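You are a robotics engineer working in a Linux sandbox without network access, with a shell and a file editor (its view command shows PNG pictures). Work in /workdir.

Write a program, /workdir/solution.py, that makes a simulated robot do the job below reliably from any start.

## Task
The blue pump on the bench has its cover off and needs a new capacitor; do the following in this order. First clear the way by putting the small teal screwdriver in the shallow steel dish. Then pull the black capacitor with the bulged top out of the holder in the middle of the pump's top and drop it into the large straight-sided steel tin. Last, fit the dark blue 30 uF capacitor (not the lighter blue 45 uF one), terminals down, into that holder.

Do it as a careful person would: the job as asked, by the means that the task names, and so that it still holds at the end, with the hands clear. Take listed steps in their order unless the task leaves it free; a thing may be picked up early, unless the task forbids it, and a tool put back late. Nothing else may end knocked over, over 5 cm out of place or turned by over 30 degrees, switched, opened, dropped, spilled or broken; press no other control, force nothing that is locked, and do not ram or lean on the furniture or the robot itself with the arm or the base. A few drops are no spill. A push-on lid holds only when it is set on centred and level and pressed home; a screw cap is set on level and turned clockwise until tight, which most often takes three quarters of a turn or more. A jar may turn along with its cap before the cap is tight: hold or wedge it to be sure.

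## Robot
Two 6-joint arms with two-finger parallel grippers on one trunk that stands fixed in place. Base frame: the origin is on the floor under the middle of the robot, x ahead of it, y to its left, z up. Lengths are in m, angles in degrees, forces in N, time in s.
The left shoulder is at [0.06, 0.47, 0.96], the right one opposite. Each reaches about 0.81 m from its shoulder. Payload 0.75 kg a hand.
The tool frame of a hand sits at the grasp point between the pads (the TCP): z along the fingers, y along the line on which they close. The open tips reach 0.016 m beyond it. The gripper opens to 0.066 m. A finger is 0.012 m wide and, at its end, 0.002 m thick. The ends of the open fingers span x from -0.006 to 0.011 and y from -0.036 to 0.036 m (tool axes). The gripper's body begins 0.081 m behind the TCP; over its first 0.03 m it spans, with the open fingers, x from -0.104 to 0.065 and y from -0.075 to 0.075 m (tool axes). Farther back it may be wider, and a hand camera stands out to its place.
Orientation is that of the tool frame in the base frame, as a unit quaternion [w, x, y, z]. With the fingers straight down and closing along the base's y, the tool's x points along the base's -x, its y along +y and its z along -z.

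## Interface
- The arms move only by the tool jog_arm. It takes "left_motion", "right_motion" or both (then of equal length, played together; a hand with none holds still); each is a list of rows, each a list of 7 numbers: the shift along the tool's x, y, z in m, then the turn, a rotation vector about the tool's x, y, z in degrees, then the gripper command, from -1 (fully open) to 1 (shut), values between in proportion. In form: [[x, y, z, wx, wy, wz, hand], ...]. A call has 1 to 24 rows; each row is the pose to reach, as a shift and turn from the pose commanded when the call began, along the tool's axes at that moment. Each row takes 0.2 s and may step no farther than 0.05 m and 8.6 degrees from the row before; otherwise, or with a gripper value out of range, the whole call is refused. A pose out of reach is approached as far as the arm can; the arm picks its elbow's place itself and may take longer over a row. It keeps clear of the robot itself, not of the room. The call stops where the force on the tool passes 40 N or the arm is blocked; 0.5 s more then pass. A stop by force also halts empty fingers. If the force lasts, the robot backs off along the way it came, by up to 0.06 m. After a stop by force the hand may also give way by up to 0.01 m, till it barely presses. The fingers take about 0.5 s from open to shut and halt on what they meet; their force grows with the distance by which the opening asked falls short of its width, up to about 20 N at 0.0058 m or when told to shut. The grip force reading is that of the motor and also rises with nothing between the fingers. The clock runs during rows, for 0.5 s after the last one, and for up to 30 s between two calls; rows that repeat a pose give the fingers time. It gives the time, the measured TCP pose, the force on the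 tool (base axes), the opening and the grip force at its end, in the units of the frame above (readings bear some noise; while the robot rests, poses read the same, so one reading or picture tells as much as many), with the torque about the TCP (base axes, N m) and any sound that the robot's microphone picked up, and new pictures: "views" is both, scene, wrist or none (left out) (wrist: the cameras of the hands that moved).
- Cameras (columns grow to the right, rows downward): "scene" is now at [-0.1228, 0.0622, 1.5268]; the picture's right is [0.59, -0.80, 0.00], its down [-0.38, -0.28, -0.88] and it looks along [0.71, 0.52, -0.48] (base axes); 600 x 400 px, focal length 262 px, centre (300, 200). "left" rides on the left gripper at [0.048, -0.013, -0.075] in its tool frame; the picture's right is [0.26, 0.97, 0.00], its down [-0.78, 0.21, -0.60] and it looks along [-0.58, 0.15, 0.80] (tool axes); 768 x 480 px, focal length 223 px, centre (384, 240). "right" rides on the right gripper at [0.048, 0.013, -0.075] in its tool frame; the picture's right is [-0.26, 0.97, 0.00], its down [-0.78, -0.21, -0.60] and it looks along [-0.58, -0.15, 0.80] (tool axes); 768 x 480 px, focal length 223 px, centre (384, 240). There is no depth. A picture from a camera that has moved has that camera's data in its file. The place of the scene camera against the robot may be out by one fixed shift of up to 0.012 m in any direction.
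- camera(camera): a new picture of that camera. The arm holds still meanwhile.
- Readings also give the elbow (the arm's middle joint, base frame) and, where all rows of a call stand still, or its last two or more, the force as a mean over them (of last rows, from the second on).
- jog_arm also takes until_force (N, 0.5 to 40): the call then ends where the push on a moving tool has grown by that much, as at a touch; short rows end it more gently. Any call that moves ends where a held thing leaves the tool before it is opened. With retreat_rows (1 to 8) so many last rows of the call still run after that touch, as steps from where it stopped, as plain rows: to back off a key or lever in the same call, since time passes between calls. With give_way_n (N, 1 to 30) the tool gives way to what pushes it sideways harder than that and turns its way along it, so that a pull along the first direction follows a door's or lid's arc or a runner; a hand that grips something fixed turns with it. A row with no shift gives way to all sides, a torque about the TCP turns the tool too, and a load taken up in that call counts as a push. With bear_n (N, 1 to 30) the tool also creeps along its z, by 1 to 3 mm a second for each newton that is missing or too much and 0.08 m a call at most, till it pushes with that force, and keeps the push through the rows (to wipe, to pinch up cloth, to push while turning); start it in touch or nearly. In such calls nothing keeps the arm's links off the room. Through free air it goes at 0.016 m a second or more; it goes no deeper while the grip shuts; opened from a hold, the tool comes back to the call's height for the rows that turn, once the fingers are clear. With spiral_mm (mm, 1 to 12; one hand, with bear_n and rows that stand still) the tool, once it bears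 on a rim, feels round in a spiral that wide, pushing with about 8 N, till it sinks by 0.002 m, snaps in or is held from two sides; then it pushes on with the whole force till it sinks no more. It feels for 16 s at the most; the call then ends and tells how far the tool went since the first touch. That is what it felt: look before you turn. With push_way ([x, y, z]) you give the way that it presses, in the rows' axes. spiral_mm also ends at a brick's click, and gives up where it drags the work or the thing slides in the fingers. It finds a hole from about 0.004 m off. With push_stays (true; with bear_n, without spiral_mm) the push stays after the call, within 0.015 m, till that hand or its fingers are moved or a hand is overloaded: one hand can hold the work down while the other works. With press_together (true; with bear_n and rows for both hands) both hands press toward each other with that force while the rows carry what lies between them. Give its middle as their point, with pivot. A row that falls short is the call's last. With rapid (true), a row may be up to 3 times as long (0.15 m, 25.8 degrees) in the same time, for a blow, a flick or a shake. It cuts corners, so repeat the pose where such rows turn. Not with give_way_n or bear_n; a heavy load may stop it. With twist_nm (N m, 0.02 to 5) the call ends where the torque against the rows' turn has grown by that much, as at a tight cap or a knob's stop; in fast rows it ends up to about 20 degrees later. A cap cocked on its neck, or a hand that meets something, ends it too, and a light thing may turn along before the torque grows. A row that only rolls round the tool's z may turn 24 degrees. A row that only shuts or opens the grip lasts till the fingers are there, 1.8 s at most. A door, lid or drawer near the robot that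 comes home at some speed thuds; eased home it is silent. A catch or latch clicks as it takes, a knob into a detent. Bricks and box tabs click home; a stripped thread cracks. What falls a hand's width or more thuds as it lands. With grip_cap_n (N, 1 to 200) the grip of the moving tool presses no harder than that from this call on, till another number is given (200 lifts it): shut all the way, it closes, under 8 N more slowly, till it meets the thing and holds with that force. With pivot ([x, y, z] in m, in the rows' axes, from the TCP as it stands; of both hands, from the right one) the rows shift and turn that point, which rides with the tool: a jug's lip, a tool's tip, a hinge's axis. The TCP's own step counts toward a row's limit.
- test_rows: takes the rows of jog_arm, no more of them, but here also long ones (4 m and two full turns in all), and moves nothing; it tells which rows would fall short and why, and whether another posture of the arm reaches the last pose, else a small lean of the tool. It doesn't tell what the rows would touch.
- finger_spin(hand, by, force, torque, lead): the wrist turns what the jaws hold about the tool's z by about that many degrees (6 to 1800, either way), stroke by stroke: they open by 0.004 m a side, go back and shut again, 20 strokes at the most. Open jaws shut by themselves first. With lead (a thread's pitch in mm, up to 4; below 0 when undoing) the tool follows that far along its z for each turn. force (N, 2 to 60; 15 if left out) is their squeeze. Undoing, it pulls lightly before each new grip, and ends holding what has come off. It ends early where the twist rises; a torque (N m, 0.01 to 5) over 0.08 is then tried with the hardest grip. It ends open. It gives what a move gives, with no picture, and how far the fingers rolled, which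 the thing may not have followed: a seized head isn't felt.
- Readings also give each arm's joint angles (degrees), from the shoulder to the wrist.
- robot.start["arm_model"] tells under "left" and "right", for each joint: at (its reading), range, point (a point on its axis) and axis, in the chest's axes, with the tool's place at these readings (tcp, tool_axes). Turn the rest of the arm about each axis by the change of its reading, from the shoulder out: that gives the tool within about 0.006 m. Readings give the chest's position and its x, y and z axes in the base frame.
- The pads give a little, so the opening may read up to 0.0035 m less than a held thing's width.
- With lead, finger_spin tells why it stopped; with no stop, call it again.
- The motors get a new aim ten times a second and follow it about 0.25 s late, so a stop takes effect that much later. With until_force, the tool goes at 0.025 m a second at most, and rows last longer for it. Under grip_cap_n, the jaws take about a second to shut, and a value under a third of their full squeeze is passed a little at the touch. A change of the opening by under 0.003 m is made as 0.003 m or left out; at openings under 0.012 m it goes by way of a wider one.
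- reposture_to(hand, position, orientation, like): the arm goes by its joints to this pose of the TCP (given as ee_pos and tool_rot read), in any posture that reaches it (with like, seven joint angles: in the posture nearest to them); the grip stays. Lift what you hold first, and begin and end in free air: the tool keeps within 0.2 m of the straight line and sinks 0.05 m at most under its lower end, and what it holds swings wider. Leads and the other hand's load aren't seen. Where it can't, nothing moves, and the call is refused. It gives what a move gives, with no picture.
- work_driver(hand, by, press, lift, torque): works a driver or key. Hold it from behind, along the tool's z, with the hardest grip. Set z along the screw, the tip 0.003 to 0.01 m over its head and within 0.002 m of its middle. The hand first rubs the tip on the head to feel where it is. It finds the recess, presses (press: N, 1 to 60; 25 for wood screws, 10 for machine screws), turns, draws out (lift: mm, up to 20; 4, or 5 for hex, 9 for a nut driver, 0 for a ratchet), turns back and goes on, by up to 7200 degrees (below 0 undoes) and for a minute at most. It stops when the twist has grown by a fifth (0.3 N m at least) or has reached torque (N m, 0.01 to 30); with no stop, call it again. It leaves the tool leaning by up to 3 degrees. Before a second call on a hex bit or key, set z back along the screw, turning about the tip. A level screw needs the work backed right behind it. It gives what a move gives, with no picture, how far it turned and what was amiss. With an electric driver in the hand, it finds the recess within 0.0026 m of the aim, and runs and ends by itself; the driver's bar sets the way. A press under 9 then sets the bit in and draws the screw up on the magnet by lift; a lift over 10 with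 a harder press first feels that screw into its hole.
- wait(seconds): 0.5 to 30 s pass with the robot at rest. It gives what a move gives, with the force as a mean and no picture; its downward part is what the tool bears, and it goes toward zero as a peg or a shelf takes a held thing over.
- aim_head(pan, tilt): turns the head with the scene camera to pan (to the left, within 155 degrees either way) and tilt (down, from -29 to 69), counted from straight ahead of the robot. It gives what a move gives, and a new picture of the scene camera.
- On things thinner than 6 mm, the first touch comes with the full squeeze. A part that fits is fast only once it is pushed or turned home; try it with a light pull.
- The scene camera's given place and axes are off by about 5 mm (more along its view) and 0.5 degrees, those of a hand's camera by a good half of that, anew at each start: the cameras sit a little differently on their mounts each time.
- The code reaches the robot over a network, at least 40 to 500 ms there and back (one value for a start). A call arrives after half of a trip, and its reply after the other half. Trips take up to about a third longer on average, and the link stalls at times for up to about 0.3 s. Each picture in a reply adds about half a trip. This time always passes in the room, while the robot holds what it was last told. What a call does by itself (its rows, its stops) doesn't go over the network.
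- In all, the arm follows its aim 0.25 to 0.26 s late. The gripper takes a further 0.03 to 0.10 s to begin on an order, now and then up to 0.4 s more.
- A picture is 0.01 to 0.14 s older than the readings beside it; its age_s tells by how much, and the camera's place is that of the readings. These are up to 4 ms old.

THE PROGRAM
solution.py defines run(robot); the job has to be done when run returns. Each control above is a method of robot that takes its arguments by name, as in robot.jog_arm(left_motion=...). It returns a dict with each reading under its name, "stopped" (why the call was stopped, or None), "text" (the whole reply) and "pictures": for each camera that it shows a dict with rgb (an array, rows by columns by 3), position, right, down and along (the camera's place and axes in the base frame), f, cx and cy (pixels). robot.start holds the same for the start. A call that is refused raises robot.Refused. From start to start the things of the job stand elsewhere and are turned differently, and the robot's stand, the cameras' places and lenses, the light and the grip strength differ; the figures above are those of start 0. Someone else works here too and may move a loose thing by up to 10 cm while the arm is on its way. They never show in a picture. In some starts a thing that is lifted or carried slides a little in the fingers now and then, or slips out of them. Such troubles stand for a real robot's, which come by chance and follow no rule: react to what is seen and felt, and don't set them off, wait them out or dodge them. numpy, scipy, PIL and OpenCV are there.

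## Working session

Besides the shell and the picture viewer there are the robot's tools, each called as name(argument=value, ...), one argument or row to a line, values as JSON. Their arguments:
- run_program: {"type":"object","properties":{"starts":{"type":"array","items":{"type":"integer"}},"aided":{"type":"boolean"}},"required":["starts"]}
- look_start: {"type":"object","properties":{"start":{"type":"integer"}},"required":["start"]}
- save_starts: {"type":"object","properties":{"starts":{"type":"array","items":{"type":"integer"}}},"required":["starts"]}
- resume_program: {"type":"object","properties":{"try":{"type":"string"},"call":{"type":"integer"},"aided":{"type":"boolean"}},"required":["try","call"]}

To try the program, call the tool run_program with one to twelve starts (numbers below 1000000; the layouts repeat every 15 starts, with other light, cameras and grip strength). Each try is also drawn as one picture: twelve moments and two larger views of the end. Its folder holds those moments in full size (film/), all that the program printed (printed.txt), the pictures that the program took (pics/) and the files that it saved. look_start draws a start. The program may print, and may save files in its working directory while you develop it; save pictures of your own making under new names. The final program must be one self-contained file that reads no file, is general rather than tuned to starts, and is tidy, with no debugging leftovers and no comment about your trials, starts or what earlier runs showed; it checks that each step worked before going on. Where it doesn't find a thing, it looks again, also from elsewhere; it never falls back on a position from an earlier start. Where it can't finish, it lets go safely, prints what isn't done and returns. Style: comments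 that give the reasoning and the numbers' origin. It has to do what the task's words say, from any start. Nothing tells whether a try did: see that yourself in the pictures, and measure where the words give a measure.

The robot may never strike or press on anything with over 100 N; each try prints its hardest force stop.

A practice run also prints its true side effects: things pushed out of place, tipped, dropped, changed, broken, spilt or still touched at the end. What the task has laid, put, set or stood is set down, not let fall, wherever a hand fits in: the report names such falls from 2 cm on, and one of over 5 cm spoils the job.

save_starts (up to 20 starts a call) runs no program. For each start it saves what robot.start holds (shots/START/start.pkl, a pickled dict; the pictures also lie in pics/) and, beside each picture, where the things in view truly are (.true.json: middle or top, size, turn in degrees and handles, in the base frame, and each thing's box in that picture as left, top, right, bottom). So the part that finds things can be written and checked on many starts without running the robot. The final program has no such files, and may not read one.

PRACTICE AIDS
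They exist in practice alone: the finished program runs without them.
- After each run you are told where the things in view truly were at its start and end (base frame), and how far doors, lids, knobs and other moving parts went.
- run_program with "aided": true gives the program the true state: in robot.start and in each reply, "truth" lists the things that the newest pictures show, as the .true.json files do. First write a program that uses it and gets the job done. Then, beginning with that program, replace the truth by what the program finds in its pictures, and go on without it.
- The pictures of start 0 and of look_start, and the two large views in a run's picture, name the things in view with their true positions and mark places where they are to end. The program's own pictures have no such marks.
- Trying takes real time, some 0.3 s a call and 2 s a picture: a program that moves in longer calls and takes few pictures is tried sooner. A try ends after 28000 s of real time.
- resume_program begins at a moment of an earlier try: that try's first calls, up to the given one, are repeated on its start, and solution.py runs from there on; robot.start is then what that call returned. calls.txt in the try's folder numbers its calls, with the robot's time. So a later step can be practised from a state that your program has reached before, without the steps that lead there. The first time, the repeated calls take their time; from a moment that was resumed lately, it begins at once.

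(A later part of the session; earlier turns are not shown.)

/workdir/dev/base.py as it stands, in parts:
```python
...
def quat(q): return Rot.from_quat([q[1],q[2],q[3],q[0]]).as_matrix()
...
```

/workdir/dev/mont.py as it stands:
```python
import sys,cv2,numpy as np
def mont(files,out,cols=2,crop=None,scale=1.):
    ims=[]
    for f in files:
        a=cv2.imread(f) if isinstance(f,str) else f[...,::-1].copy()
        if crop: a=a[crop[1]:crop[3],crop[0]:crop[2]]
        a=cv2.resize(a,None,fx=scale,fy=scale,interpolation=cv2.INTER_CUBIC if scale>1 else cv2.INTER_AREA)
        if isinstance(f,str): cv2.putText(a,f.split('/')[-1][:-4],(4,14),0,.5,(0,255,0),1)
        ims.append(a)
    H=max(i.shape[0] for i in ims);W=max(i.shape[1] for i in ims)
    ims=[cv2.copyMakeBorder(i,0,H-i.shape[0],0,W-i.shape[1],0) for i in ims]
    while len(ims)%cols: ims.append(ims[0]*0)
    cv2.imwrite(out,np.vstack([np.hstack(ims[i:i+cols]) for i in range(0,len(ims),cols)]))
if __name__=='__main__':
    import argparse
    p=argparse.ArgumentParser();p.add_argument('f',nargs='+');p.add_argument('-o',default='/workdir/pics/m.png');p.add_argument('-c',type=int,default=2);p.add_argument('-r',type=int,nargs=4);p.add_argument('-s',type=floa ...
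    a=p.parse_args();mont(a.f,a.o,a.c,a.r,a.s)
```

run_program(
  starts=[1],
  aided=true,
)

```text
start 1: the program ran to its end; ended at 65 s after 49 calls; force stops 0; side effects: bench pump capacitor is still touched; picture: runs/004_start1/film.png
truly, at the start (base frame, m): small screwdriver middle [0.475, 0.021, 1.1], turned 180.0 degrees; nut dish middle [0.379, -0.133, 0.801], turned 3.0 degrees; bulged capacitor middle [0.52, 0.07, 1.094], turned 130.0 degrees; scrap tin middle [0.406, -0.333, 0.825], turned -50.0 degrees; new dark blue thirty microfarad capacitor middle [0.556, -0.172, 0.822], turned 130.0 degrees; vice jaw middle [0.42, -0.705, 0.85], slid to 0.0 (shut 0.0, open 0.08); blue pump cord middle [0.569, 0.25, 0.897]
truly, at the end (base frame, m): small screwdriver middle [0.367, -0.115, 0.801], turned 117.0 degrees; nut dish middle [0.373, -0.129, 0.801], turned 1.0 degrees; bulged capacitor middle [0.433, 0.188, 1.165], turned 147.0 degrees; scrap tin middle [0.406, -0.333, 0.825], turned -50.0 degrees; new dark blue thirty microfarad capacitor middle [0.556, -0.172, 0.822], turned 130.0 degrees; blue submersible pump middle [0.522, 0.109, 0.947], turned 90.0 degrees; blue pump cord middle [0.569, 0.25, 0.897]; blue pump plug middle [0.456, 0.45, 0.95], turned 90.0 degrees; vice jaw middle [0.42, -0.705, 0.85], slid to 0.0 (shut 0.0, open 0.08); blue pump impeller middle [0.52, 0.07, 0.807], turned to 0.0 degrees (shut 0.0, open 360.0)
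truly, parts that move: vice jaw slides from 0 (shut) to 80 (open) mm: 0 at the start, 0 to 0 on the way, 0 at the end; blue pump impeller turns from 0 (shut) to 360 (open) degrees: 0 at the start, 0 to 0 on the way, 0 at the end
out the tool's z of: [190.0, -150.0]"]
 t 52.6 left [0.5221, 0.0699, 1.1396] F [-14.5, 15.2, -12.0] M [-0.23, -0.38, -0.08] w 0.0391 24.4 q [44.8, 18.7, 0.0, 65.8, -18.2, 42.6, 22.2] stop None
   T bulged capacitor [0.52, 0.069, 1.111] 128.0 1 [1.066, 1.157]
["left joints allow a turn about the tool's z of: [190.0, -150.0]"]
 t 53.8 left [0.5224, 0.0698, 1.1499] F [-16.6, 16.9, -12.4] M [-0.23, -0.39, -0.08] w 0.0391 23.8 q [44.8, 19.0, 0.0, 63.6, -17.5, 44.4, 21.3] stop None
   T bulged capacitor [0.52, 0.068, 1.122] 128.0 1 [1.076, 1.167]
["left joints allow a turn about the tool's z of: [190.0, -150.0]"]
 t 55.0 left [0.522, 0.0703, 1.1604] F [-16.2, 17.1, -13.0] M [-0.24, -0.39, -0.07] w 0.0391 23.3 q [44.8, 19.2, 0.0, 61.1, -16.9, 46.5, 20.4] stop None
   T bulged capacitor [0.52, 0.069, 1.132] 128.0 1 [1.087, 1.177]
["left joints allow a turn about the tool's z of: [190.0, -150.0]"]
 t 56.2 left [0.5229, 0.0696, 1.17] F [-17.6, 17.0, -15.2] M [-0.24, -0.37, -0.08] w 0.0391 23.6 q [44.8, 20.0, 0.0, 58.1, -16.4, 48.7, 19.6] stop None
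   T bulged capacitor [0.521, 0.068, 1.142] 128.0 1 [1.096, 1.187]
["left joints allow a turn about the tool's z of: [190.0, -150.0]"]
 t 57.5 left [0.523, 0.0698, 1.1797] F [-17.7, 17.6, -16.2] M [-0.22, -0.38, -0.1] w 0.0391 23.9 q [44.8, 20.6, 0.0, 55.3, -15.8, 50.9, 18.8] stop None
   T bulged capacitor [0.521, 0.068, 1.151] 128.0 1 [1.106, 1.197]
["left joints allow a turn about the tool's z of: [190.0, -150.0]"]
 t 58.6 left [0.5237, 0.0692, 1.1895] F [-17.8, 18.9, -17.2] M [-0.24, -0.41, -0.04] w 0.0391 23.7 q [44.8, 21.5, 0.0, 51.8, -15.3, 53.3, 17.9] stop None
   T bulged capacitor [0.521, 0.068, 1.161] 129.0 0 [1.116, 1.206]
["left joints allow a turn about the tool's z of: [190.0, -150.0]"]
 t 59.9 left [0.523, 0.0696, 1.2004] F [-20.6, 18.7, -18.6] M [-0.23, -0.39, -0.07] w 0.0391 24.1 q [44.8, 22.2, 0.0, 48.5, -14.8, 55.7, 17.0] stop None
   T bulged capacitor [0.521, 0.068, 1.172] 128.0 1 [1.127, 1.217]
["left joints allow a turn about the tool's z of: [190.0, -150.0]"]
  go left err mm [  5.5  -4.  -10.2] deg [ 0.9  0.9 -0. ] q [47.2, -4.2, 0.0, 83.8, -18.3, 49.5, 22.2] F [12.6, -12.5, 10.0] w 0.0391 23.8 None t 61.7
  go left err mm [-7.5  5.4 10.9] deg [-1.3 -1.1 -0.2] q [45.4, 4.8, 0.0, 60.1, -8.6, 79.5, 14.2] F [-13.4, 12.6, -17.8] w 0.0391 23.5 None t 63.3
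  go left err mm [  7.1  -5.2 -11.3] deg [ 1.2  1.2 -0.1] q [37.2, 4.7, 0.0, 65.6, -4.2, 76.7, 36.7] F [16.2, -14.1, 13.6] w 0.0391 24.0 None t 65.2
```

```bash
cd /workdir; cut -c1-190 runs/004_start1/printed.txt | head -62; ls runs/004_start1/pics | grep png | tr '\n' ' '
```

```text
  go left err mm [-1.3 -0.4  0. ] deg [0. 0. 0.] q [0.0, -16.4, 0.0, 79.6, 0.1, 117.2, 0.1] F [-10.1, 0.1, -15.1] w 0.0661 0.1 None t 1.2
  go left err mm [-1.4  1.5 -3.3] deg [ 0.7  0.4 -0. ] q [47.5, -11.6, 0.0, 81.0, -11.8, 73.0, 16.9] F [-5.8, 8.2, -9.2] w 0.03 0.0 None t 4.0
  go left err mm [ 1.8 -1.1 -0.7] deg [ 0.3 -0.1 -0.2] q [54.4, 27.4, 0.0, 46.9, -25.4, 68.3, 35.5] F [-14.3, 22.7, -14.1] w 0.03 0.0 None t 6.3
  go left err mm [ 0.8 -1.9  0.1] deg [ 0.2 -0.  -0.1] q [54.5, 27.5, 0.0, 46.7, -25.5, 68.4, 35.6] F [-8.9, 14.7, -7.7] w 0.03 0.1 None t 7.3
  go left err mm [ 1.2 -1.3 -1.6] deg [0.1 0.1 0.3] q [54.5, 27.5, 0.0, 47.0, -25.7, 68.4, 36.2] F [7.3, -11.0, 7.8] w 0.03 0.2 None t 8.2
  go left err mm [-2.2  1.9  5.8] deg [-0.6 -0.1 -0.1] q [53.2, 29.6, 0.0, 46.0, -24.8, 66.3, 35.5] F [-9.9, 13.9, -5.2] w 0.03 0.1 None t 9.7
  go left err mm [ 0.1 -0.3  2.2] deg [-0.5 -0.3 -0.1] q [53.2, 30.1, 0.0, 46.0, -25.1, 65.7, 35.6] F [0.2, -3.1, 6.2] w 0.03 0.0 None t 10.7
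  go left err mm [ 0.6 -0.7 -2. ] deg [ 0.1 -0.  -0.1] q [53.2, 30.5, 0.0, 46.0, -25.1, 65.8, 35.5] F [-13.0, 18.5, -9.4] w 0.03 0.1 None t 11.7
  go left err mm [-0.6  0.1  2. ] deg [ 0.2 -0.2  0.2] q [52.8, 32.0, 0.0, 44.3, -25.1, 65.8, 35.2] F [-16.6, 21.0, -7.8] w 0.03 0.1 None t 13.2
  go left err mm [ 0.2 -0.4  1.3] deg [ 0.1 -0.3  0.1] q [52.7, 32.2, 0.0, 44.3, -25.1, 65.6, 35.2] F [-2.9, 1.7, 4.4] w 0.03 0.0 None t 14.1
 t 15.2 left [0.4971, 0.0224, 1.1117] F [-3.4, 3.1, 3.8] M [0.21, 0.03, 0.19] w 0.0129 24.2 q [52.7, 32.2, 0.0, 44.2, -24.9, 65.5, 35.3] stop None
   T small screwdriver [0.477, 0.027, 1.1] 162.0 13 [1.092, 1.108]
  go left err mm [ 3.2  0.5 -6.3] deg [0.5 0.4 0.2] q [52.8, 37.6, 0.0, 26.1, -23.1, 78.1, 29.8] F [-17.3, 23.9, -16.4] w 0.0129 23.9 None t 17.1
   T small screwdriver [0.473, 0.031, 1.14] 162.0 13 [1.131, 1.149]
  go left err mm [  3.3  -4.1 -15.3] deg [1.2 1.1 0.2] q [56.1, 13.4, 0.0, 64.7, -5.1, 58.8, 7.2] F [13.7, -19.1, 11.8] w 0.0129 24.4 None t 19.1
  go left err mm [-4.8  4.2 17. ] deg [-0.7 -1.1 -0.2] q [62.7, 35.6, 0.0, 35.4, -1.0, 67.8, 0.4] F [-7.1, 15.2, -5.6] w 0.0129 24.3 None t 20.9
  go left err mm [-1.4 -1.8 -1.7] deg [ 0.2  0.2 -0.5] q [62.2, 49.2, 0.0, 56.1, 0.5, 35.0, -0.7] F [-12.5, 22.4, 1.8] w 0.0129 23.6 None t 23.4
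  go left err mm [-0.4 -1.2 -1.9] deg [ 0.2 -0.  -0.2] q [62.2, 49.2, 0.0, 56.1, -0.1, 35.0, -0.1] F [-5.9, 11.8, 0.9] w 0.0129 24.2 None t 24.4
  go left err mm [ 1.  -1.4 -2.7] deg [-0.3 -0.2  0.1] q [62.2, 49.2, 0.0, 56.5, -0.3, 34.1, 0.4] F [7.7, -13.9, 2.0] w 0.0129 23.9 None t 25.4
   T small screwdriver [0.368, -0.116, 0.865] 119.0 14 [0.853, 0.878]
  go left err mm [ 1.4 -1.9 11. ] deg [-0.7 -0.1  0. ] q [62.1, 52.1, 0.0, 58.4, 0.1, 28.9, 0.1] F [0.5, -3.7, 5.4] w 0.0129 23.9 None t 27.2
   T small screwdriver [0.369, -0.117, 0.829] 119.0 14 [0.817, 0.841]
  go left err mm [0.6 1.3 1.1] deg [-0.3 -0.   0.3] q [62.1, 53.3, 0.0, 59.8, -0.6, 26.6, 0.9] F [-1.5, 3.2, 5.3] w 0.0129 24.2 None t 29.3
   T small screwdriver [0.368, -0.113, 0.809] 119.0 14 [0.797, 0.822]
  go left err mm [ 1.1 -0.6  4.3] deg [-0.3 -0.3 -0.1] q [62.1, 54.2, 0.0, 59.0, -0.2, 26.5, 0.0] F [-13.9, 22.9, 7.6] w 0.0129 24.4 None t 30.7
   T small screwdriver [0.369, -0.115, 0.805] 118.0 14 [0.792, 0.819]
  go left err mm [ 2.4 -3.  12.2] deg [-1.  -0.6 -0.1] q [62.1, 54.5, 0.0, 58.9, -0.2, 25.4, 0.0] F [-3.1, 8.8, 13.2] w 0.0129 24.2 None t 32.3
   T small screwdriver [0.37, -0.118, 0.805] 118.0 13 [0.792, 0.817]
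  go left err mm [ 3.3 -4.9 18.9] deg [-1.8 -0.9  0. ] q [62.1, 54.9, 0.0, 58.8, 0.1, 24.4, 0.0] F [-10.8, 22.5, 20.1] w 0.0129 23.7 None t 34.4
   T small screwdriver [0.371, -0.119, 0.802] 118.0 12 [0.792, 0.812]
 t 35.4 left [0.3892, -0.1344, 0.8145] F [-7.2, 18.9, 19.6] M [-0.35, -0.08, -0.2] w 0.0319 0.0 q [61.4, 55.0, 0.0, 58.6, 0.0, 24.4, 0.2] stop None
   T small screwdriver [0.371, -0.12, 0.801] 118.0 9 [0.793, 0.809]
  go left err mm [-13.4   7.5 -69.5] deg [ 5.8  2.9 -0.6] q [62.9, 52.9, 0.0, 55.8, -0.3, 37.8, 0.3] F [-1.4, 3.7, -8.8] w 0.0327 0.0 None t 36.8
   T small screwdriver [0.367, -0.115, 0.801] 117.0 21 [0.792, 0.81]
   T nut dish [0.373, -0.129, 0.801] 1.0 0 [0.78, 0.822]
  go left err mm [-0.6  2.9  2.7] deg [-0.3 -0.1 -0.4] q [66.3, 18.8, 0.0, 57.9, -12.9, 59.8, 18.0] F [0.3, 1.4, -9.7] w 0.0657 0.0 None t 40.0
  go left err mm [-3.3  1.9 10.6] deg [-1.2 -0.   0.3] q [52.6, -6.3, 0.0, 85.0, -24.0, 50.4, 30.1] F [7.5, -13.5, 9.8] w 0.0657 0.1 None t 42.2
  go left err mm [-3.4  5.   8.7] deg [-0.8 -0.6 -0.1] q [46.2, 8.5, 0.0, 77.1, -19.8, 41.2, 24.6] F [-12.4, 12.8, -10.4] w 0.0657 0.0 None t 43.8
  go left err mm [1.4 1.4 0.9] deg [-0.1 -0.2  0.3] q [46.3, 10.1, 0.0, 76.2, -20.7, 41.6, 25.5] F [-11.6, 15.2, -10.0] w 0.0657 0.1 None t 44.8
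  go left err mm [0.9 0.5 0.5] deg [-0.   0.  -0.1] q [46.4, 10.1, 0.0, 76.0, -20.3, 41.8, 24.9] F [-10.5, 12.5, -8.1] w 0.0657 0.0 None t 45.7
  go left err mm [-4.  -1.9 -2.6] deg [ 0.5  0.5 -0. ] q [45.5, 18.1, 0.0, 70.3, -19.7, 40.0, 24.3] F [-15.9, 13.6, -6.7] w 0.0657 0.1 None t 47.6
  go left err mm [ 0.2 -0.6  0.3] deg [ 0.   0.1 -0.1] q [45.0, 18.3, 0.0, 69.8, -19.3, 39.5, 23.9] F [-15.3, 14.0, -6.6] w 0.0657 0.0 None t 48.6
 t 50.1 left [0.5222, 0.0701, 1.1222] F [-12.8, 12.7, -0.1] M [0.11, 0.12, 0.05] w 0.0391 24.2 q [44.9, 18.4, 0.0, 69.7, -19.6, 39.2, 23.9] stop None
   T bulged capacitor [0.52, 0.069, 1.094] 128.0 1 [1.049, 1.139]
 t 51.4 left [0.522, 0.0701, 1.1304] F [-15.8, 15.5, -11.8] M [-0.21, -0.38, -0.12] w 0.0391 23.8 q [44.9, 18.5, 0.0, 67.9, -18.9, 40.7, 23.2] stop None
   T bulged capacitor [0.52, 0.069, 1.102] 128.0 1 [1.057, 1.147]
["left joints allow a turn about the tool's z of: [190.0, -150.0]"]
 t 52.6 left [0.5221, 0.0699, 1.1396] F [-14.5, 15.2, -12.0] M [-0.23, -0.38, -0.08] w 0.0391 24.4 q [44.8, 18.7, 0.0, 65.8, -18.2, 42.6, 22.2] stop None
   T bulged capacitor [0.52, 0.069, 1.111] 128.0 1 [1.066, 1.157]
["left joints allow a turn about the tool's z of: [190.0, -150.0]"]
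 t 53.8 left [0.5224, 0.0698, 1.1499] F [-16.6, 16.9, -12.4] M [-0.23, -0.39, -0.08] w 0.0391 23.8 q [44.8, 19.0, 0.0, 63.6, -17.5, 44.4, 21.3] stop None
   T bulged capacitor [0.52, 0.068, 1.122] 128.0 1 [1.076, 1.167]
["left joints allow a turn about the tool's z of: [190.0, -150.0]"]
 t 55.0 left [0.522, 0.0703, 1.1604] F [-16.2, 17.1, -13.0] M [-0.24, -0.39, -0.07] w 0.0391 23.3 q [44.8, 19.2, 0.0, 61.1, -16.9, 46.5, 20.4] stop None
   T bulged capacitor [0.52, 0.069, 1.132] 128.0 1 [1.087, 1.177]
["left joints allow a turn about the tool's z of: [190.0, -150.0]"]
 t 56.2 left [0.5229, 0.0696, 1.17] F [-17.6, 17.0, -15.2] M [-0.24, -0.37, -0.08] w 0.0391 23.6 q [44.8, 20.0, 0.0, 58.1, -16.4, 48.7, 19.6] stop None
   T bulged capacitor [0.521, 0.068, 1.142] 128.0 1 [1.096, 1.187]
["left joints allow a turn about the tool's z of: [190.0, -150.0]"]
 t 57.5 left [0.523, 0.0698, 1.1797] F [-17.7, 17.6, -16.2] M [-0.22, -0.38, -0.1] w 0.0391 23.9 q [44.8, 20.6, 0.0, 55.3, -15.8, 50.9, 18.8] stop None
   T bulged capacitor [0.521, 0.068, 1.151] 128.0 1 [1.106, 1.197]
["left joints allow a turn about the tool's z of: [190.0, -150.0]"]
000_left.png 000_right.png 000_scene.png 007_left.png 012_left.png 015_left.png 016_left.png 016_scene.png 017_left.png 017_scene.png 024_left.png 025_left.png 025_scene.png 026_left.png 027_left.png 028_left.png 030_left.png 031_left.png 031_scene.png 032_left.png 032_scene.png 039_left.png 043_left.png 044_left.png 044_scene.png 045_left.png 046_left.png 047_left.png 048_left.png 049_left.png 051_left.png 052_left.png 053_left.png 054_left.png 054_scene.png 055_left.png 055_scene.png 056_left.png 056_scene.png 
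```

```bash
cd /workdir; cat > dev/showlog.py <<'E'
import pickle,sys
log=pickle.load(open(sys.argv[1]+'/r_log.pkl','rb'))
for i,(n,kw,o) in enumerate(log):
    ex=[l for l in o['text'].split('\n') if not l.startswith(('left_','right_','chest','head','t:')) and 'joints allow' not in l]
    if ex or o['stopped']: print(i,n,o.get('t'),o['stopped'],ex)
E
python3 dev/showlog.py runs/004_start1; P=runs/004_start1/pics; python3 dev/mont.py $P/015_left.png $P/016_left.png $P/017_left.png $P/025_left.png $P/031_left.png $P/032_left.png -o pics/m.png;  python3 dev/mont.py $P/039_left.png $P/044_left.png $P/049_left.png $P/053_left.png $P/054_left.png $P/055_left.png -o pics/m2.png; python3 dev/mont.py $P/016_scene.png $P/025_scene.png $P/031_scene.png $P/032_scene.png $P/044_scene.png $P/055_scene.png -o pics/m3.png -c 3 -r 200 100 400 280 -s 3
```

```text
6 camera None None ['taken']
10 camera None None ['taken']
13 camera None None ['taken']
21 camera None None ['taken']
34 camera None None ['taken']
37 camera None None ['taken']
```

View /workdir/pics/m.png

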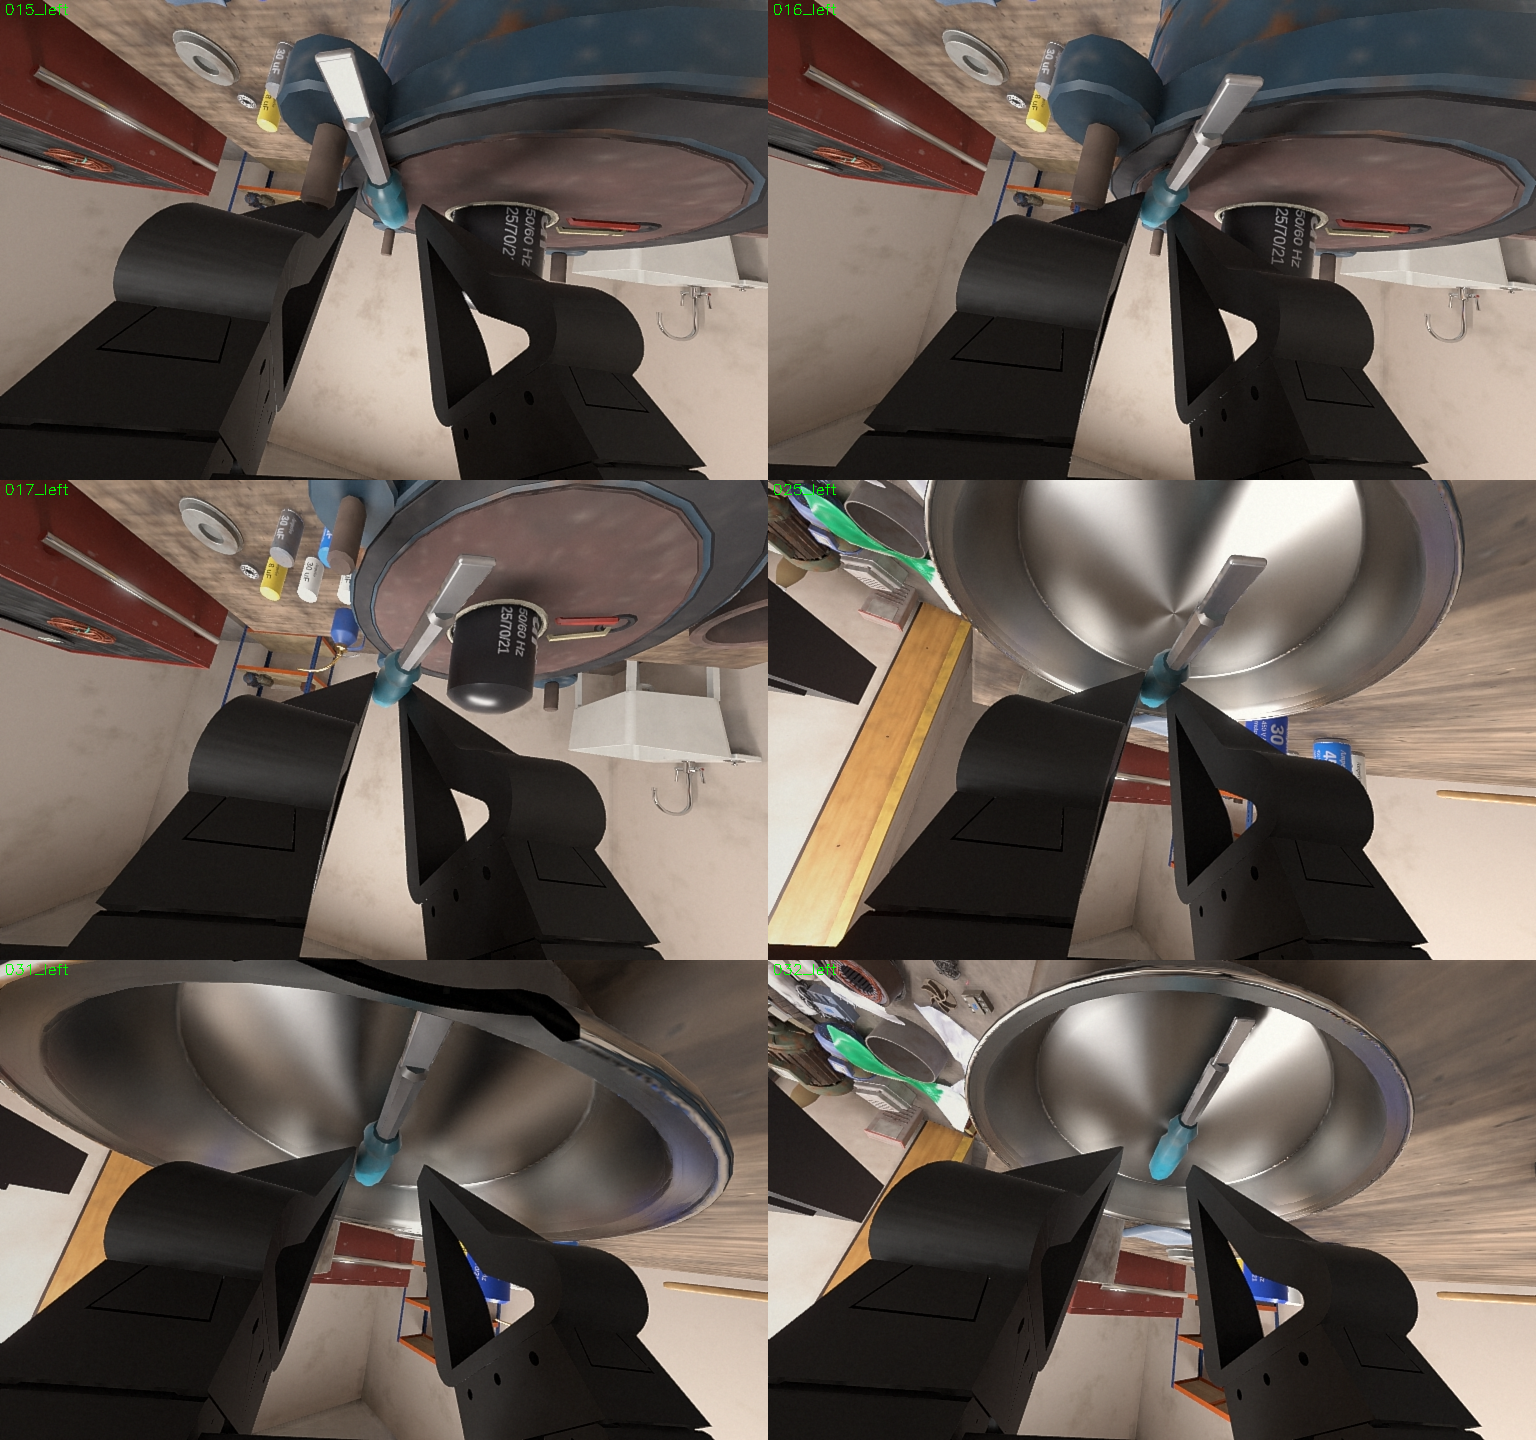

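View /workdir/pics/m2.png

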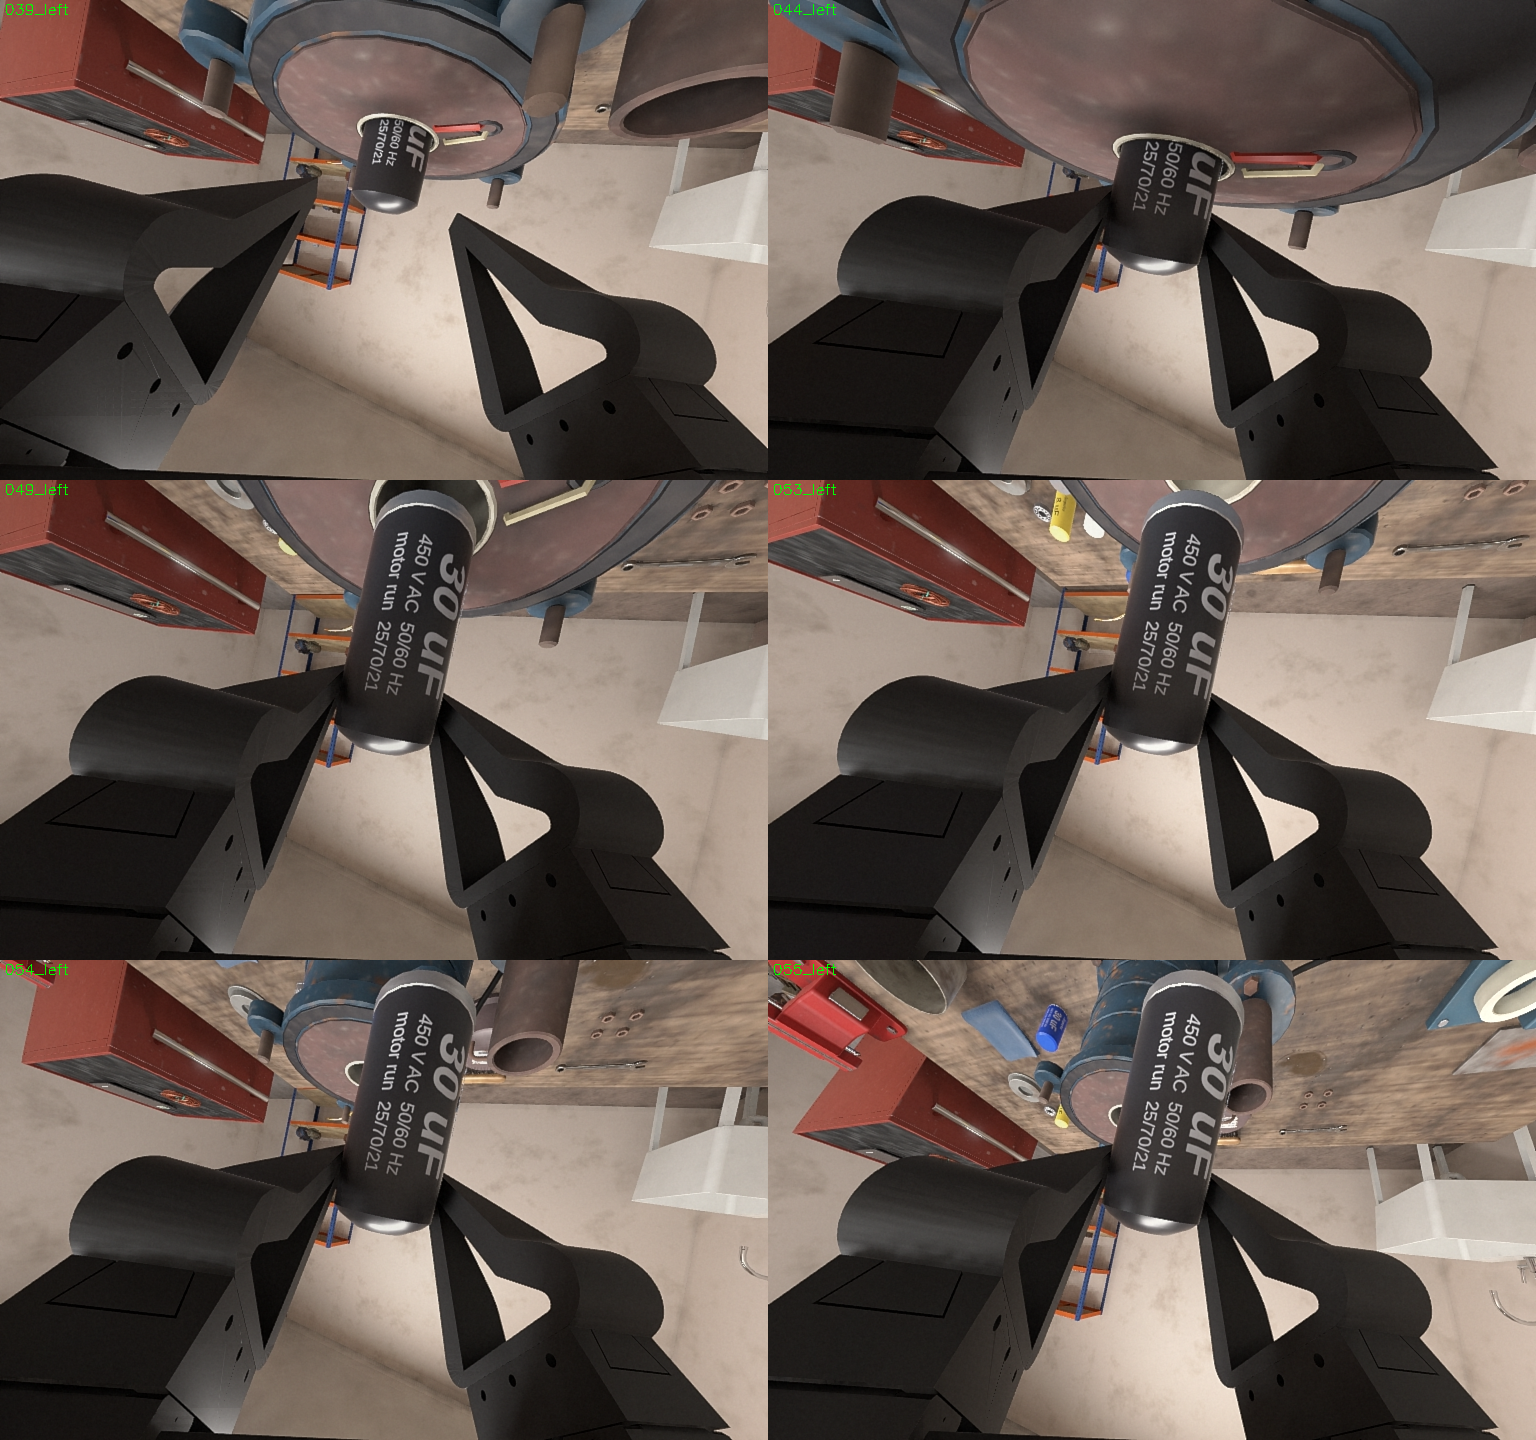

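View /workdir/pics/m3.png

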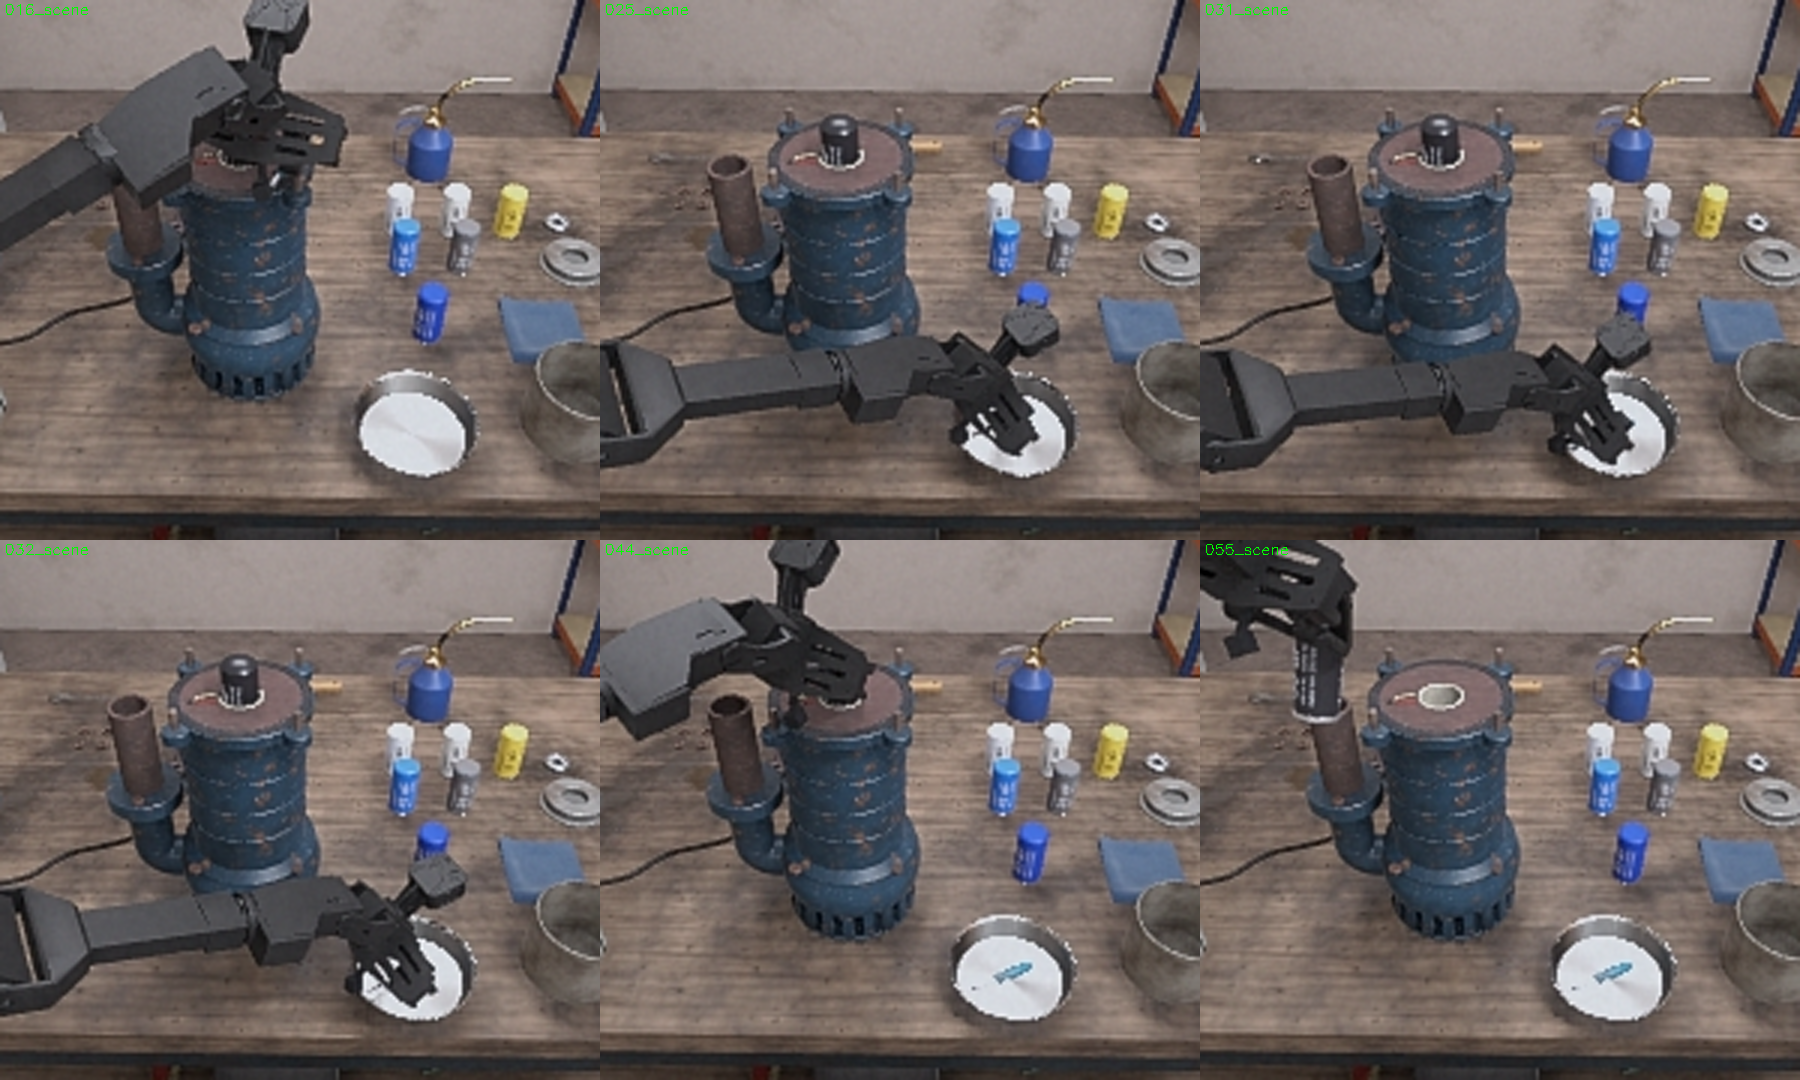

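```bash
cd /workdir; cat > dev/kin.py <<'E'
from dev.base import *
L1,L2,L3,BEND=.30594,.3,.1997,np.radians(11.31)
def Rx(a): c,s=np.cos(a),np.sin(a); return np.array([[1,0,0],[0,c,-s],[0,s,c]])
def Ry(a): c,s=np.cos(a),np.sin(a); return np.array([[c,0,s],[0,1,0],[-s,0,c]])
def Rz(a): c,s=np.cos(a),np.sin(a); return np.array([[c,-s,0],[s,c,0],[0,0,1]])
def sh(h): return np.array([.06,.47 if h=='left' else -.47,.96])
def fk(h,q):
    # own convention: all rolls positive about +z of link
    A=Rz(q[0]); E=sh(h)+A@Ry(q[1]+BEND)@[0,0,L1]; F=A@Ry(q[1]+q[2]); W=E+F@[0,0,L2]
    R=F@Rz(q[3])@Ry(q[4])@Rz(q[5]); return W+R[:,2]*L3,R
def ik(h,p,R,near):
    W=p-R[:,2]*L3-sh(h); q0=np.arctan2(W[1],W[0]); d=np.linalg.norm(W); t=np.arctan2(np.hypot(W[0],W[1]),W[2])
    a=np.arccos(np.clip((L1**2+d*d-L2**2)/(2*L1*d),-1,1)); b=np.arccos(np.clip((L2**2+d*d-L1**2)/(2*L2*d),-1,1))
    q1=t-a-BEND; q2=t+b-q1; M=(Rz(q0)@Ry(q1+q2)).T@R
    best=None
    for s in(1,-1):
        q=np.array([q0,q1,q2,np.arctan2(s*M[1,2],s*M[0,2]),s*np.arccos(np.clip(M[2,2],-1,1)),np.arctan2(s*M[2,1],-s*M[2,0])])
        q=near+(q-near+np.pi)%(2*np.pi)-np.pi
        if best is None or abs(q-near).sum()<abs(best-near).sum(): best=q
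    return best
def qread(o,h):
    q=np.radians(np.array(o[h+'_joint angles'])[[0,1,3,4,5,6]])
    return q*([-1,1,1,-1,1,-1] if h=='left' else 1)
E
cat > dev/e4.py <<'E'
import sys; sys.path.insert(0,'/workdir')
from dev.kin import *
np.set_printoptions(precision=2,suppress=True,linewidth=200)
log=pickle.load(open('runs/004_start1/r_log.pkl','rb'))
h='left'
for mode in (0,1):
  o=log[0][2]; p=np.array(o[h+'_ee_pos']);R=quat(o[h+'_tool_rot']); prev=o
  print('mode',mode)
  for i,(n,kw,o) in enumerate(log[1:]):
    if n!='jog_arm': continue
    r=np.array(kw[h+'_motion'][-1]); A=R if mode==0 else quat(prev[h+'_tool_rot'])
    p=p+A@r[:3]; R=rv(A@np.radians(r[3:6]))@R
    q=qread(o,h); pf,Rf=fk(h,q); qc=ik(h,p,R,q)
    if mode==0 or i>44: print(i,'fk',np.round(1e3*np.linalg.norm(pf-o[h+'_ee_pos']),1),'dq',np.degrees(q-qread(prev,h)),'lag',np.degrees(qc-q),'F',o[h+'_wrist_force'])
    prev=o
E
python3 dev/e4.py
```

```text
mode 0
0 fk 0.6 dq [  0.    2.8 -11.2   0.    8.3   0. ] lag [ 0.1   0.07 -0.   -0.03 -0.13  0.02] F [-10.1, 0.1, -15.1]
1 fk 0.5 dq [-47.5   4.8   1.4  11.9 -44.2 -16.8] lag [ 0.29  0.22 -0.53 -0.3  -0.47  0.05] F [-5.8, 8.2, -9.2]
2 fk 0.6 dq [ -6.9  39.  -34.1  13.6  -4.7 -18.6] lag [ 0.14  0.25 -1.38 -0.15  0.27 -0.08] F [-14.3, 22.7, -14.1]
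3 fk 0.7 dq [-0.1  0.1 -0.2  0.1  0.1 -0.1] lag [ 0.16 -0.4  -0.39 -0.19 -0.03 -0.51] F [-8.9, 14.7, -7.7]
4 fk 0.6 dq [ 0.   0.   0.3  0.2  0.  -0.6] lag [ 0.23 -1.1   0.51 -0.41 -0.6  -0.27] F [7.3, -11.0, 7.8]
6 fk 0.5 dq [ 1.3  2.1 -1.  -0.9 -2.1  0.7] lag [ 0.26 -0.29  0.29 -0.17 -0.84 -0.22] F [-9.9, 13.9, -5.2]
7 fk 0.4 dq [ 0.   0.5  0.   0.3 -0.6 -0.1] lag [ 0.23  0.14 -0.27 -0.19 -0.13 -0.07] F [0.2, -3.1, 6.2]
8 fk 0.7 dq [0.  0.4 0.  0.  0.1 0.1] lag [ 0.21  0.04 -0.54 -0.18  0.28 -0.04] F [-13.0, 18.5, -9.4]
10 fk 0.4 dq [ 0.4  1.5 -1.7  0.   0.   0.3] lag [ 0.33  0.07 -0.18 -0.45 -0.11 -0.12] F [-16.6, 21.0, -7.8]
11 fk 1.1 dq [ 0.1  0.2  0.   0.  -0.2  0. ] lag [ 0.39 -0.25  0.4  -0.77 -0.49 -0.11] F [-2.9, 1.7, 4.4]
13 fk 0.5 dq [ 0.   0.  -0.1 -0.2 -0.1 -0.1] lag [ 0.39 -0.25  0.5  -0.57 -0.39 -0.01] F [-3.4, 3.1, 3.8]
14 fk 0.6 dq [ -0.1   5.4 -18.1  -1.8  12.6   5.5] lag [ 0.18 -1.32  1.46 -0.45 -0.99 -0.22] F [-17.3, 23.9, -16.4]
15 fk 0.5 dq [ -3.3 -24.2  38.6 -18.  -19.3  22.6] lag [ 0.19 -2.45  0.55 -0.73 -0.58  0.56] F [13.7, -19.1, 11.8]
16 fk 0.8 dq [ -6.6  22.2 -29.3  -4.1   9.    6.8] lag [ 0.29 -0.7   0.18 -0.96 -0.73  0.44] F [-7.1, 15.2, -5.6]
17 fk 0.5 dq [  0.5  13.6  20.7  -1.5 -32.8   1.1] lag [ 0.06 -0.43 -0.61 -0.46 -0.53 -0.18] F [-12.5, 22.4, 1.8]
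18 fk 0.4 dq [ 0.   0.   0.   0.6  0.  -0.6] lag [ 0.13 -0.94  0.17 -0.39 -1.07 -0.44] F [-5.9, 11.8, 0.9]
19 fk 0.7 dq [ 0.   0.   0.4  0.2 -0.9 -0.5] lag [ 0.21 -1.4   0.37 -0.63 -0.5  -0.08] F [7.7, -13.9, 2.0]
21 fk 0.8 dq [ 0.1  2.9  1.9 -0.4 -5.2  0.3] lag [ 0.06 -0.59  0.62 -0.45 -0.82 -0.16] F [0.5, -3.7, 5.4]
22 fk 0.2 dq [ 0.   1.2  1.4  0.7 -2.3 -0.8] lag [-0.03 -0.06 -0.22 -0.82 -0.16  0.44] F [-1.5, 3.2, 5.3]
23 fk 0.2 dq [ 0.   0.9 -0.8 -0.4 -0.1  0.9] lag [-0.1   0.26 -0.1  -0.62 -0.34 -0.04] F [-13.9, 22.9, 7.6]
24 fk 0.3 dq [ 0.   0.3 -0.1  0.  -1.1  0. ] lag [-0.17  1.13  0.04 -0.66 -0.1  -0.17] F [-3.1, 8.8, 13.2]
25 fk 0.9 dq [ 0.   0.4 -0.1 -0.3 -1.   0. ] lag [-0.26  2.43  0.35 -0.28  0.22 -0.42] F [-10.8, 22.5, 20.1]
26 fk 0.5 dq [ 0.7  0.1 -0.2  0.1  0.  -0.2] lag [-0.96  2.33  0.55 -0.38  0.22 -0.22] F [-7.2, 18.9, 19.6]
27 fk 0.5 dq [-1.5 -2.1 -2.8  0.3 13.4 -0.1] lag [-0.11 -2.92 -0.47 -0.55  0.02 -0.07] F [-1.4, 3.7, -8.8]
28 fk 0.5 dq [ -3.4 -34.1   2.1  12.6  22.  -17.7] lag [-0.07 -2.26 -0.85  0.1   0.12 -0.59] F [0.3, 1.4, -9.7]
29 fk 0.5 dq [ 13.7 -25.1  27.1  11.1  -9.4 -12.1] lag [ 0.58 -1.87  0.86 -0.57 -1.08  0.15] F [7.5, -13.5, 9.8]
30 fk 0.7 dq [ 6.4 14.8 -7.9 -4.2 -9.2  5.5] lag [ 0.3  -0.07 -0.32 -0.14 -0.4  -0.34] F [-12.4, 12.8, -10.4]
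31 fk 0.7 dq [-0.1  1.6 -0.9  0.9  0.4 -0.9] lag [ 0.16 -0.07 -0.47 -0.68 -0.23  0.28] F [-11.6, 15.2, -10.0]
32 fk 0.8 dq [-0.1  0.  -0.2 -0.4  0.2  0.6] lag [ 0.11 -0.02 -0.27 -0.55 -0.33 -0.  ] F [-10.5, 12.5, -8.1]
34 fk 0.3 dq [ 0.9  8.  -5.7 -0.6 -1.8  0.6] lag [ 0.49  0.07 -0.69 -0.56 -0.8   0.15] F [-15.9, 13.6, -6.7]
35 fk 0.4 dq [ 0.5  0.2 -0.5 -0.4 -0.5  0.4] lag [ 0.5  -0.11 -0.34 -0.5  -1.    0.19] F [-15.3, 14.0, -6.6]
37 fk 0.8 dq [ 0.1  0.1 -0.1  0.3 -0.3  0. ] lag [ 0.4  -0.21 -0.24 -0.8  -0.7   0.19] F [-12.8, 12.7, -0.1]
38 fk 1.1 dq [ 0.   0.1 -1.8 -0.7  1.5  0.7] lag [ 0.41 -0.23 -0.47 -0.86 -0.35  0.47] F [-15.8, 15.5, -11.8]
39 fk 0.8 dq [ 0.1  0.2 -2.1 -0.7  1.9  1. ] lag [ 0.32 -0.27 -0.53 -0.86 -0.35  0.41] F [-14.5, 15.2, -12.0]
40 fk 1.0 dq [ 0.   0.3 -2.2 -0.7  1.8  0.9] lag [ 0.33 -0.32 -0.62 -0.81 -0.2   0.4 ] F [-16.6, 16.9, -12.4]
41 fk 0.5 dq [ 0.   0.2 -2.5 -0.6  2.1  0.9] lag [ 0.34 -0.18 -0.58 -0.81 -0.27  0.35] F [-16.2, 17.1, -13.0]
42 fk 0.8 dq [ 0.   0.8 -3.  -0.5  2.2  0.8] lag [ 0.35 -0.53 -0.21 -0.87 -0.37  0.37] F [-17.6, 17.0, -15.2]
43 fk 1.1 dq [ 0.   0.6 -2.8 -0.6  2.2  0.8] lag [ 0.36 -0.56 -0.26 -0.8  -0.38  0.37] F [-17.7, 17.6, -16.2]
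44 fk 0.4 dq [ 0.   0.9 -3.5 -0.5  2.4  0.9] lag [ 0.37 -0.75  0.15 -0.79 -0.47  0.26] F [-17.8, 18.9, -17.2]
45 fk 0.6 dq [ 0.   0.7 -3.3 -0.5  2.4  0.9] lag [ 0.38 -0.57  0.04 -0.75 -0.43  0.14] F [-20.6, 18.7, -18.6]
46 fk 0.7 dq [ -2.4 -26.4  35.3   3.5  -6.2  -5.2] lag [ 0.24 -2.19  0.57 -0.24 -0.69 -0.25] F [12.6, -12.5, 10.0]
47 fk 0.8 dq [  1.8   9.  -23.7  -9.7  30.    8. ] lag [ 0.56  0.06 -0.75 -0.43  0.12  0.19] F [-13.4, 12.6, -17.8]
48 fk 1.0 dq [  8.2  -0.1   5.5  -4.4  -2.8 -22.5] lag [ 0.56 -2.33  0.72 -0.57 -0.63 -0.04] F [16.2, -14.1, 13.6]
mode 1
45 fk 0.6 dq [ 0.   0.7 -3.3 -0.5  2.4  0.9] lag [-0.05  1.52 -3.55 -0.17  0.75  0.8 ] F [-20.6, 18.7, -18.6]
46 fk 0.7 dq [ -2.4 -26.4  35.3   3.5  -6.2  -5.2] lag [-0.34 -0.76 -1.62  0.64 -0.13 -0.06] F [12.6, -12.5, 10.0]
47 fk 0.8 dq [  1.8   9.  -23.7  -9.7  30.    8. ] lag [-0.16  2.1  -4.26  0.54  1.35  0.34] F [-13.4, 12.6, -17.8]
48 fk 1.0 dq [  8.2  -0.1   5.5  -4.4  -2.8 -22.5] lag [-0.51 -0.43 -2.66  0.99  0.77 -0.5 ] F [16.2, -14.1, 13.6]
```

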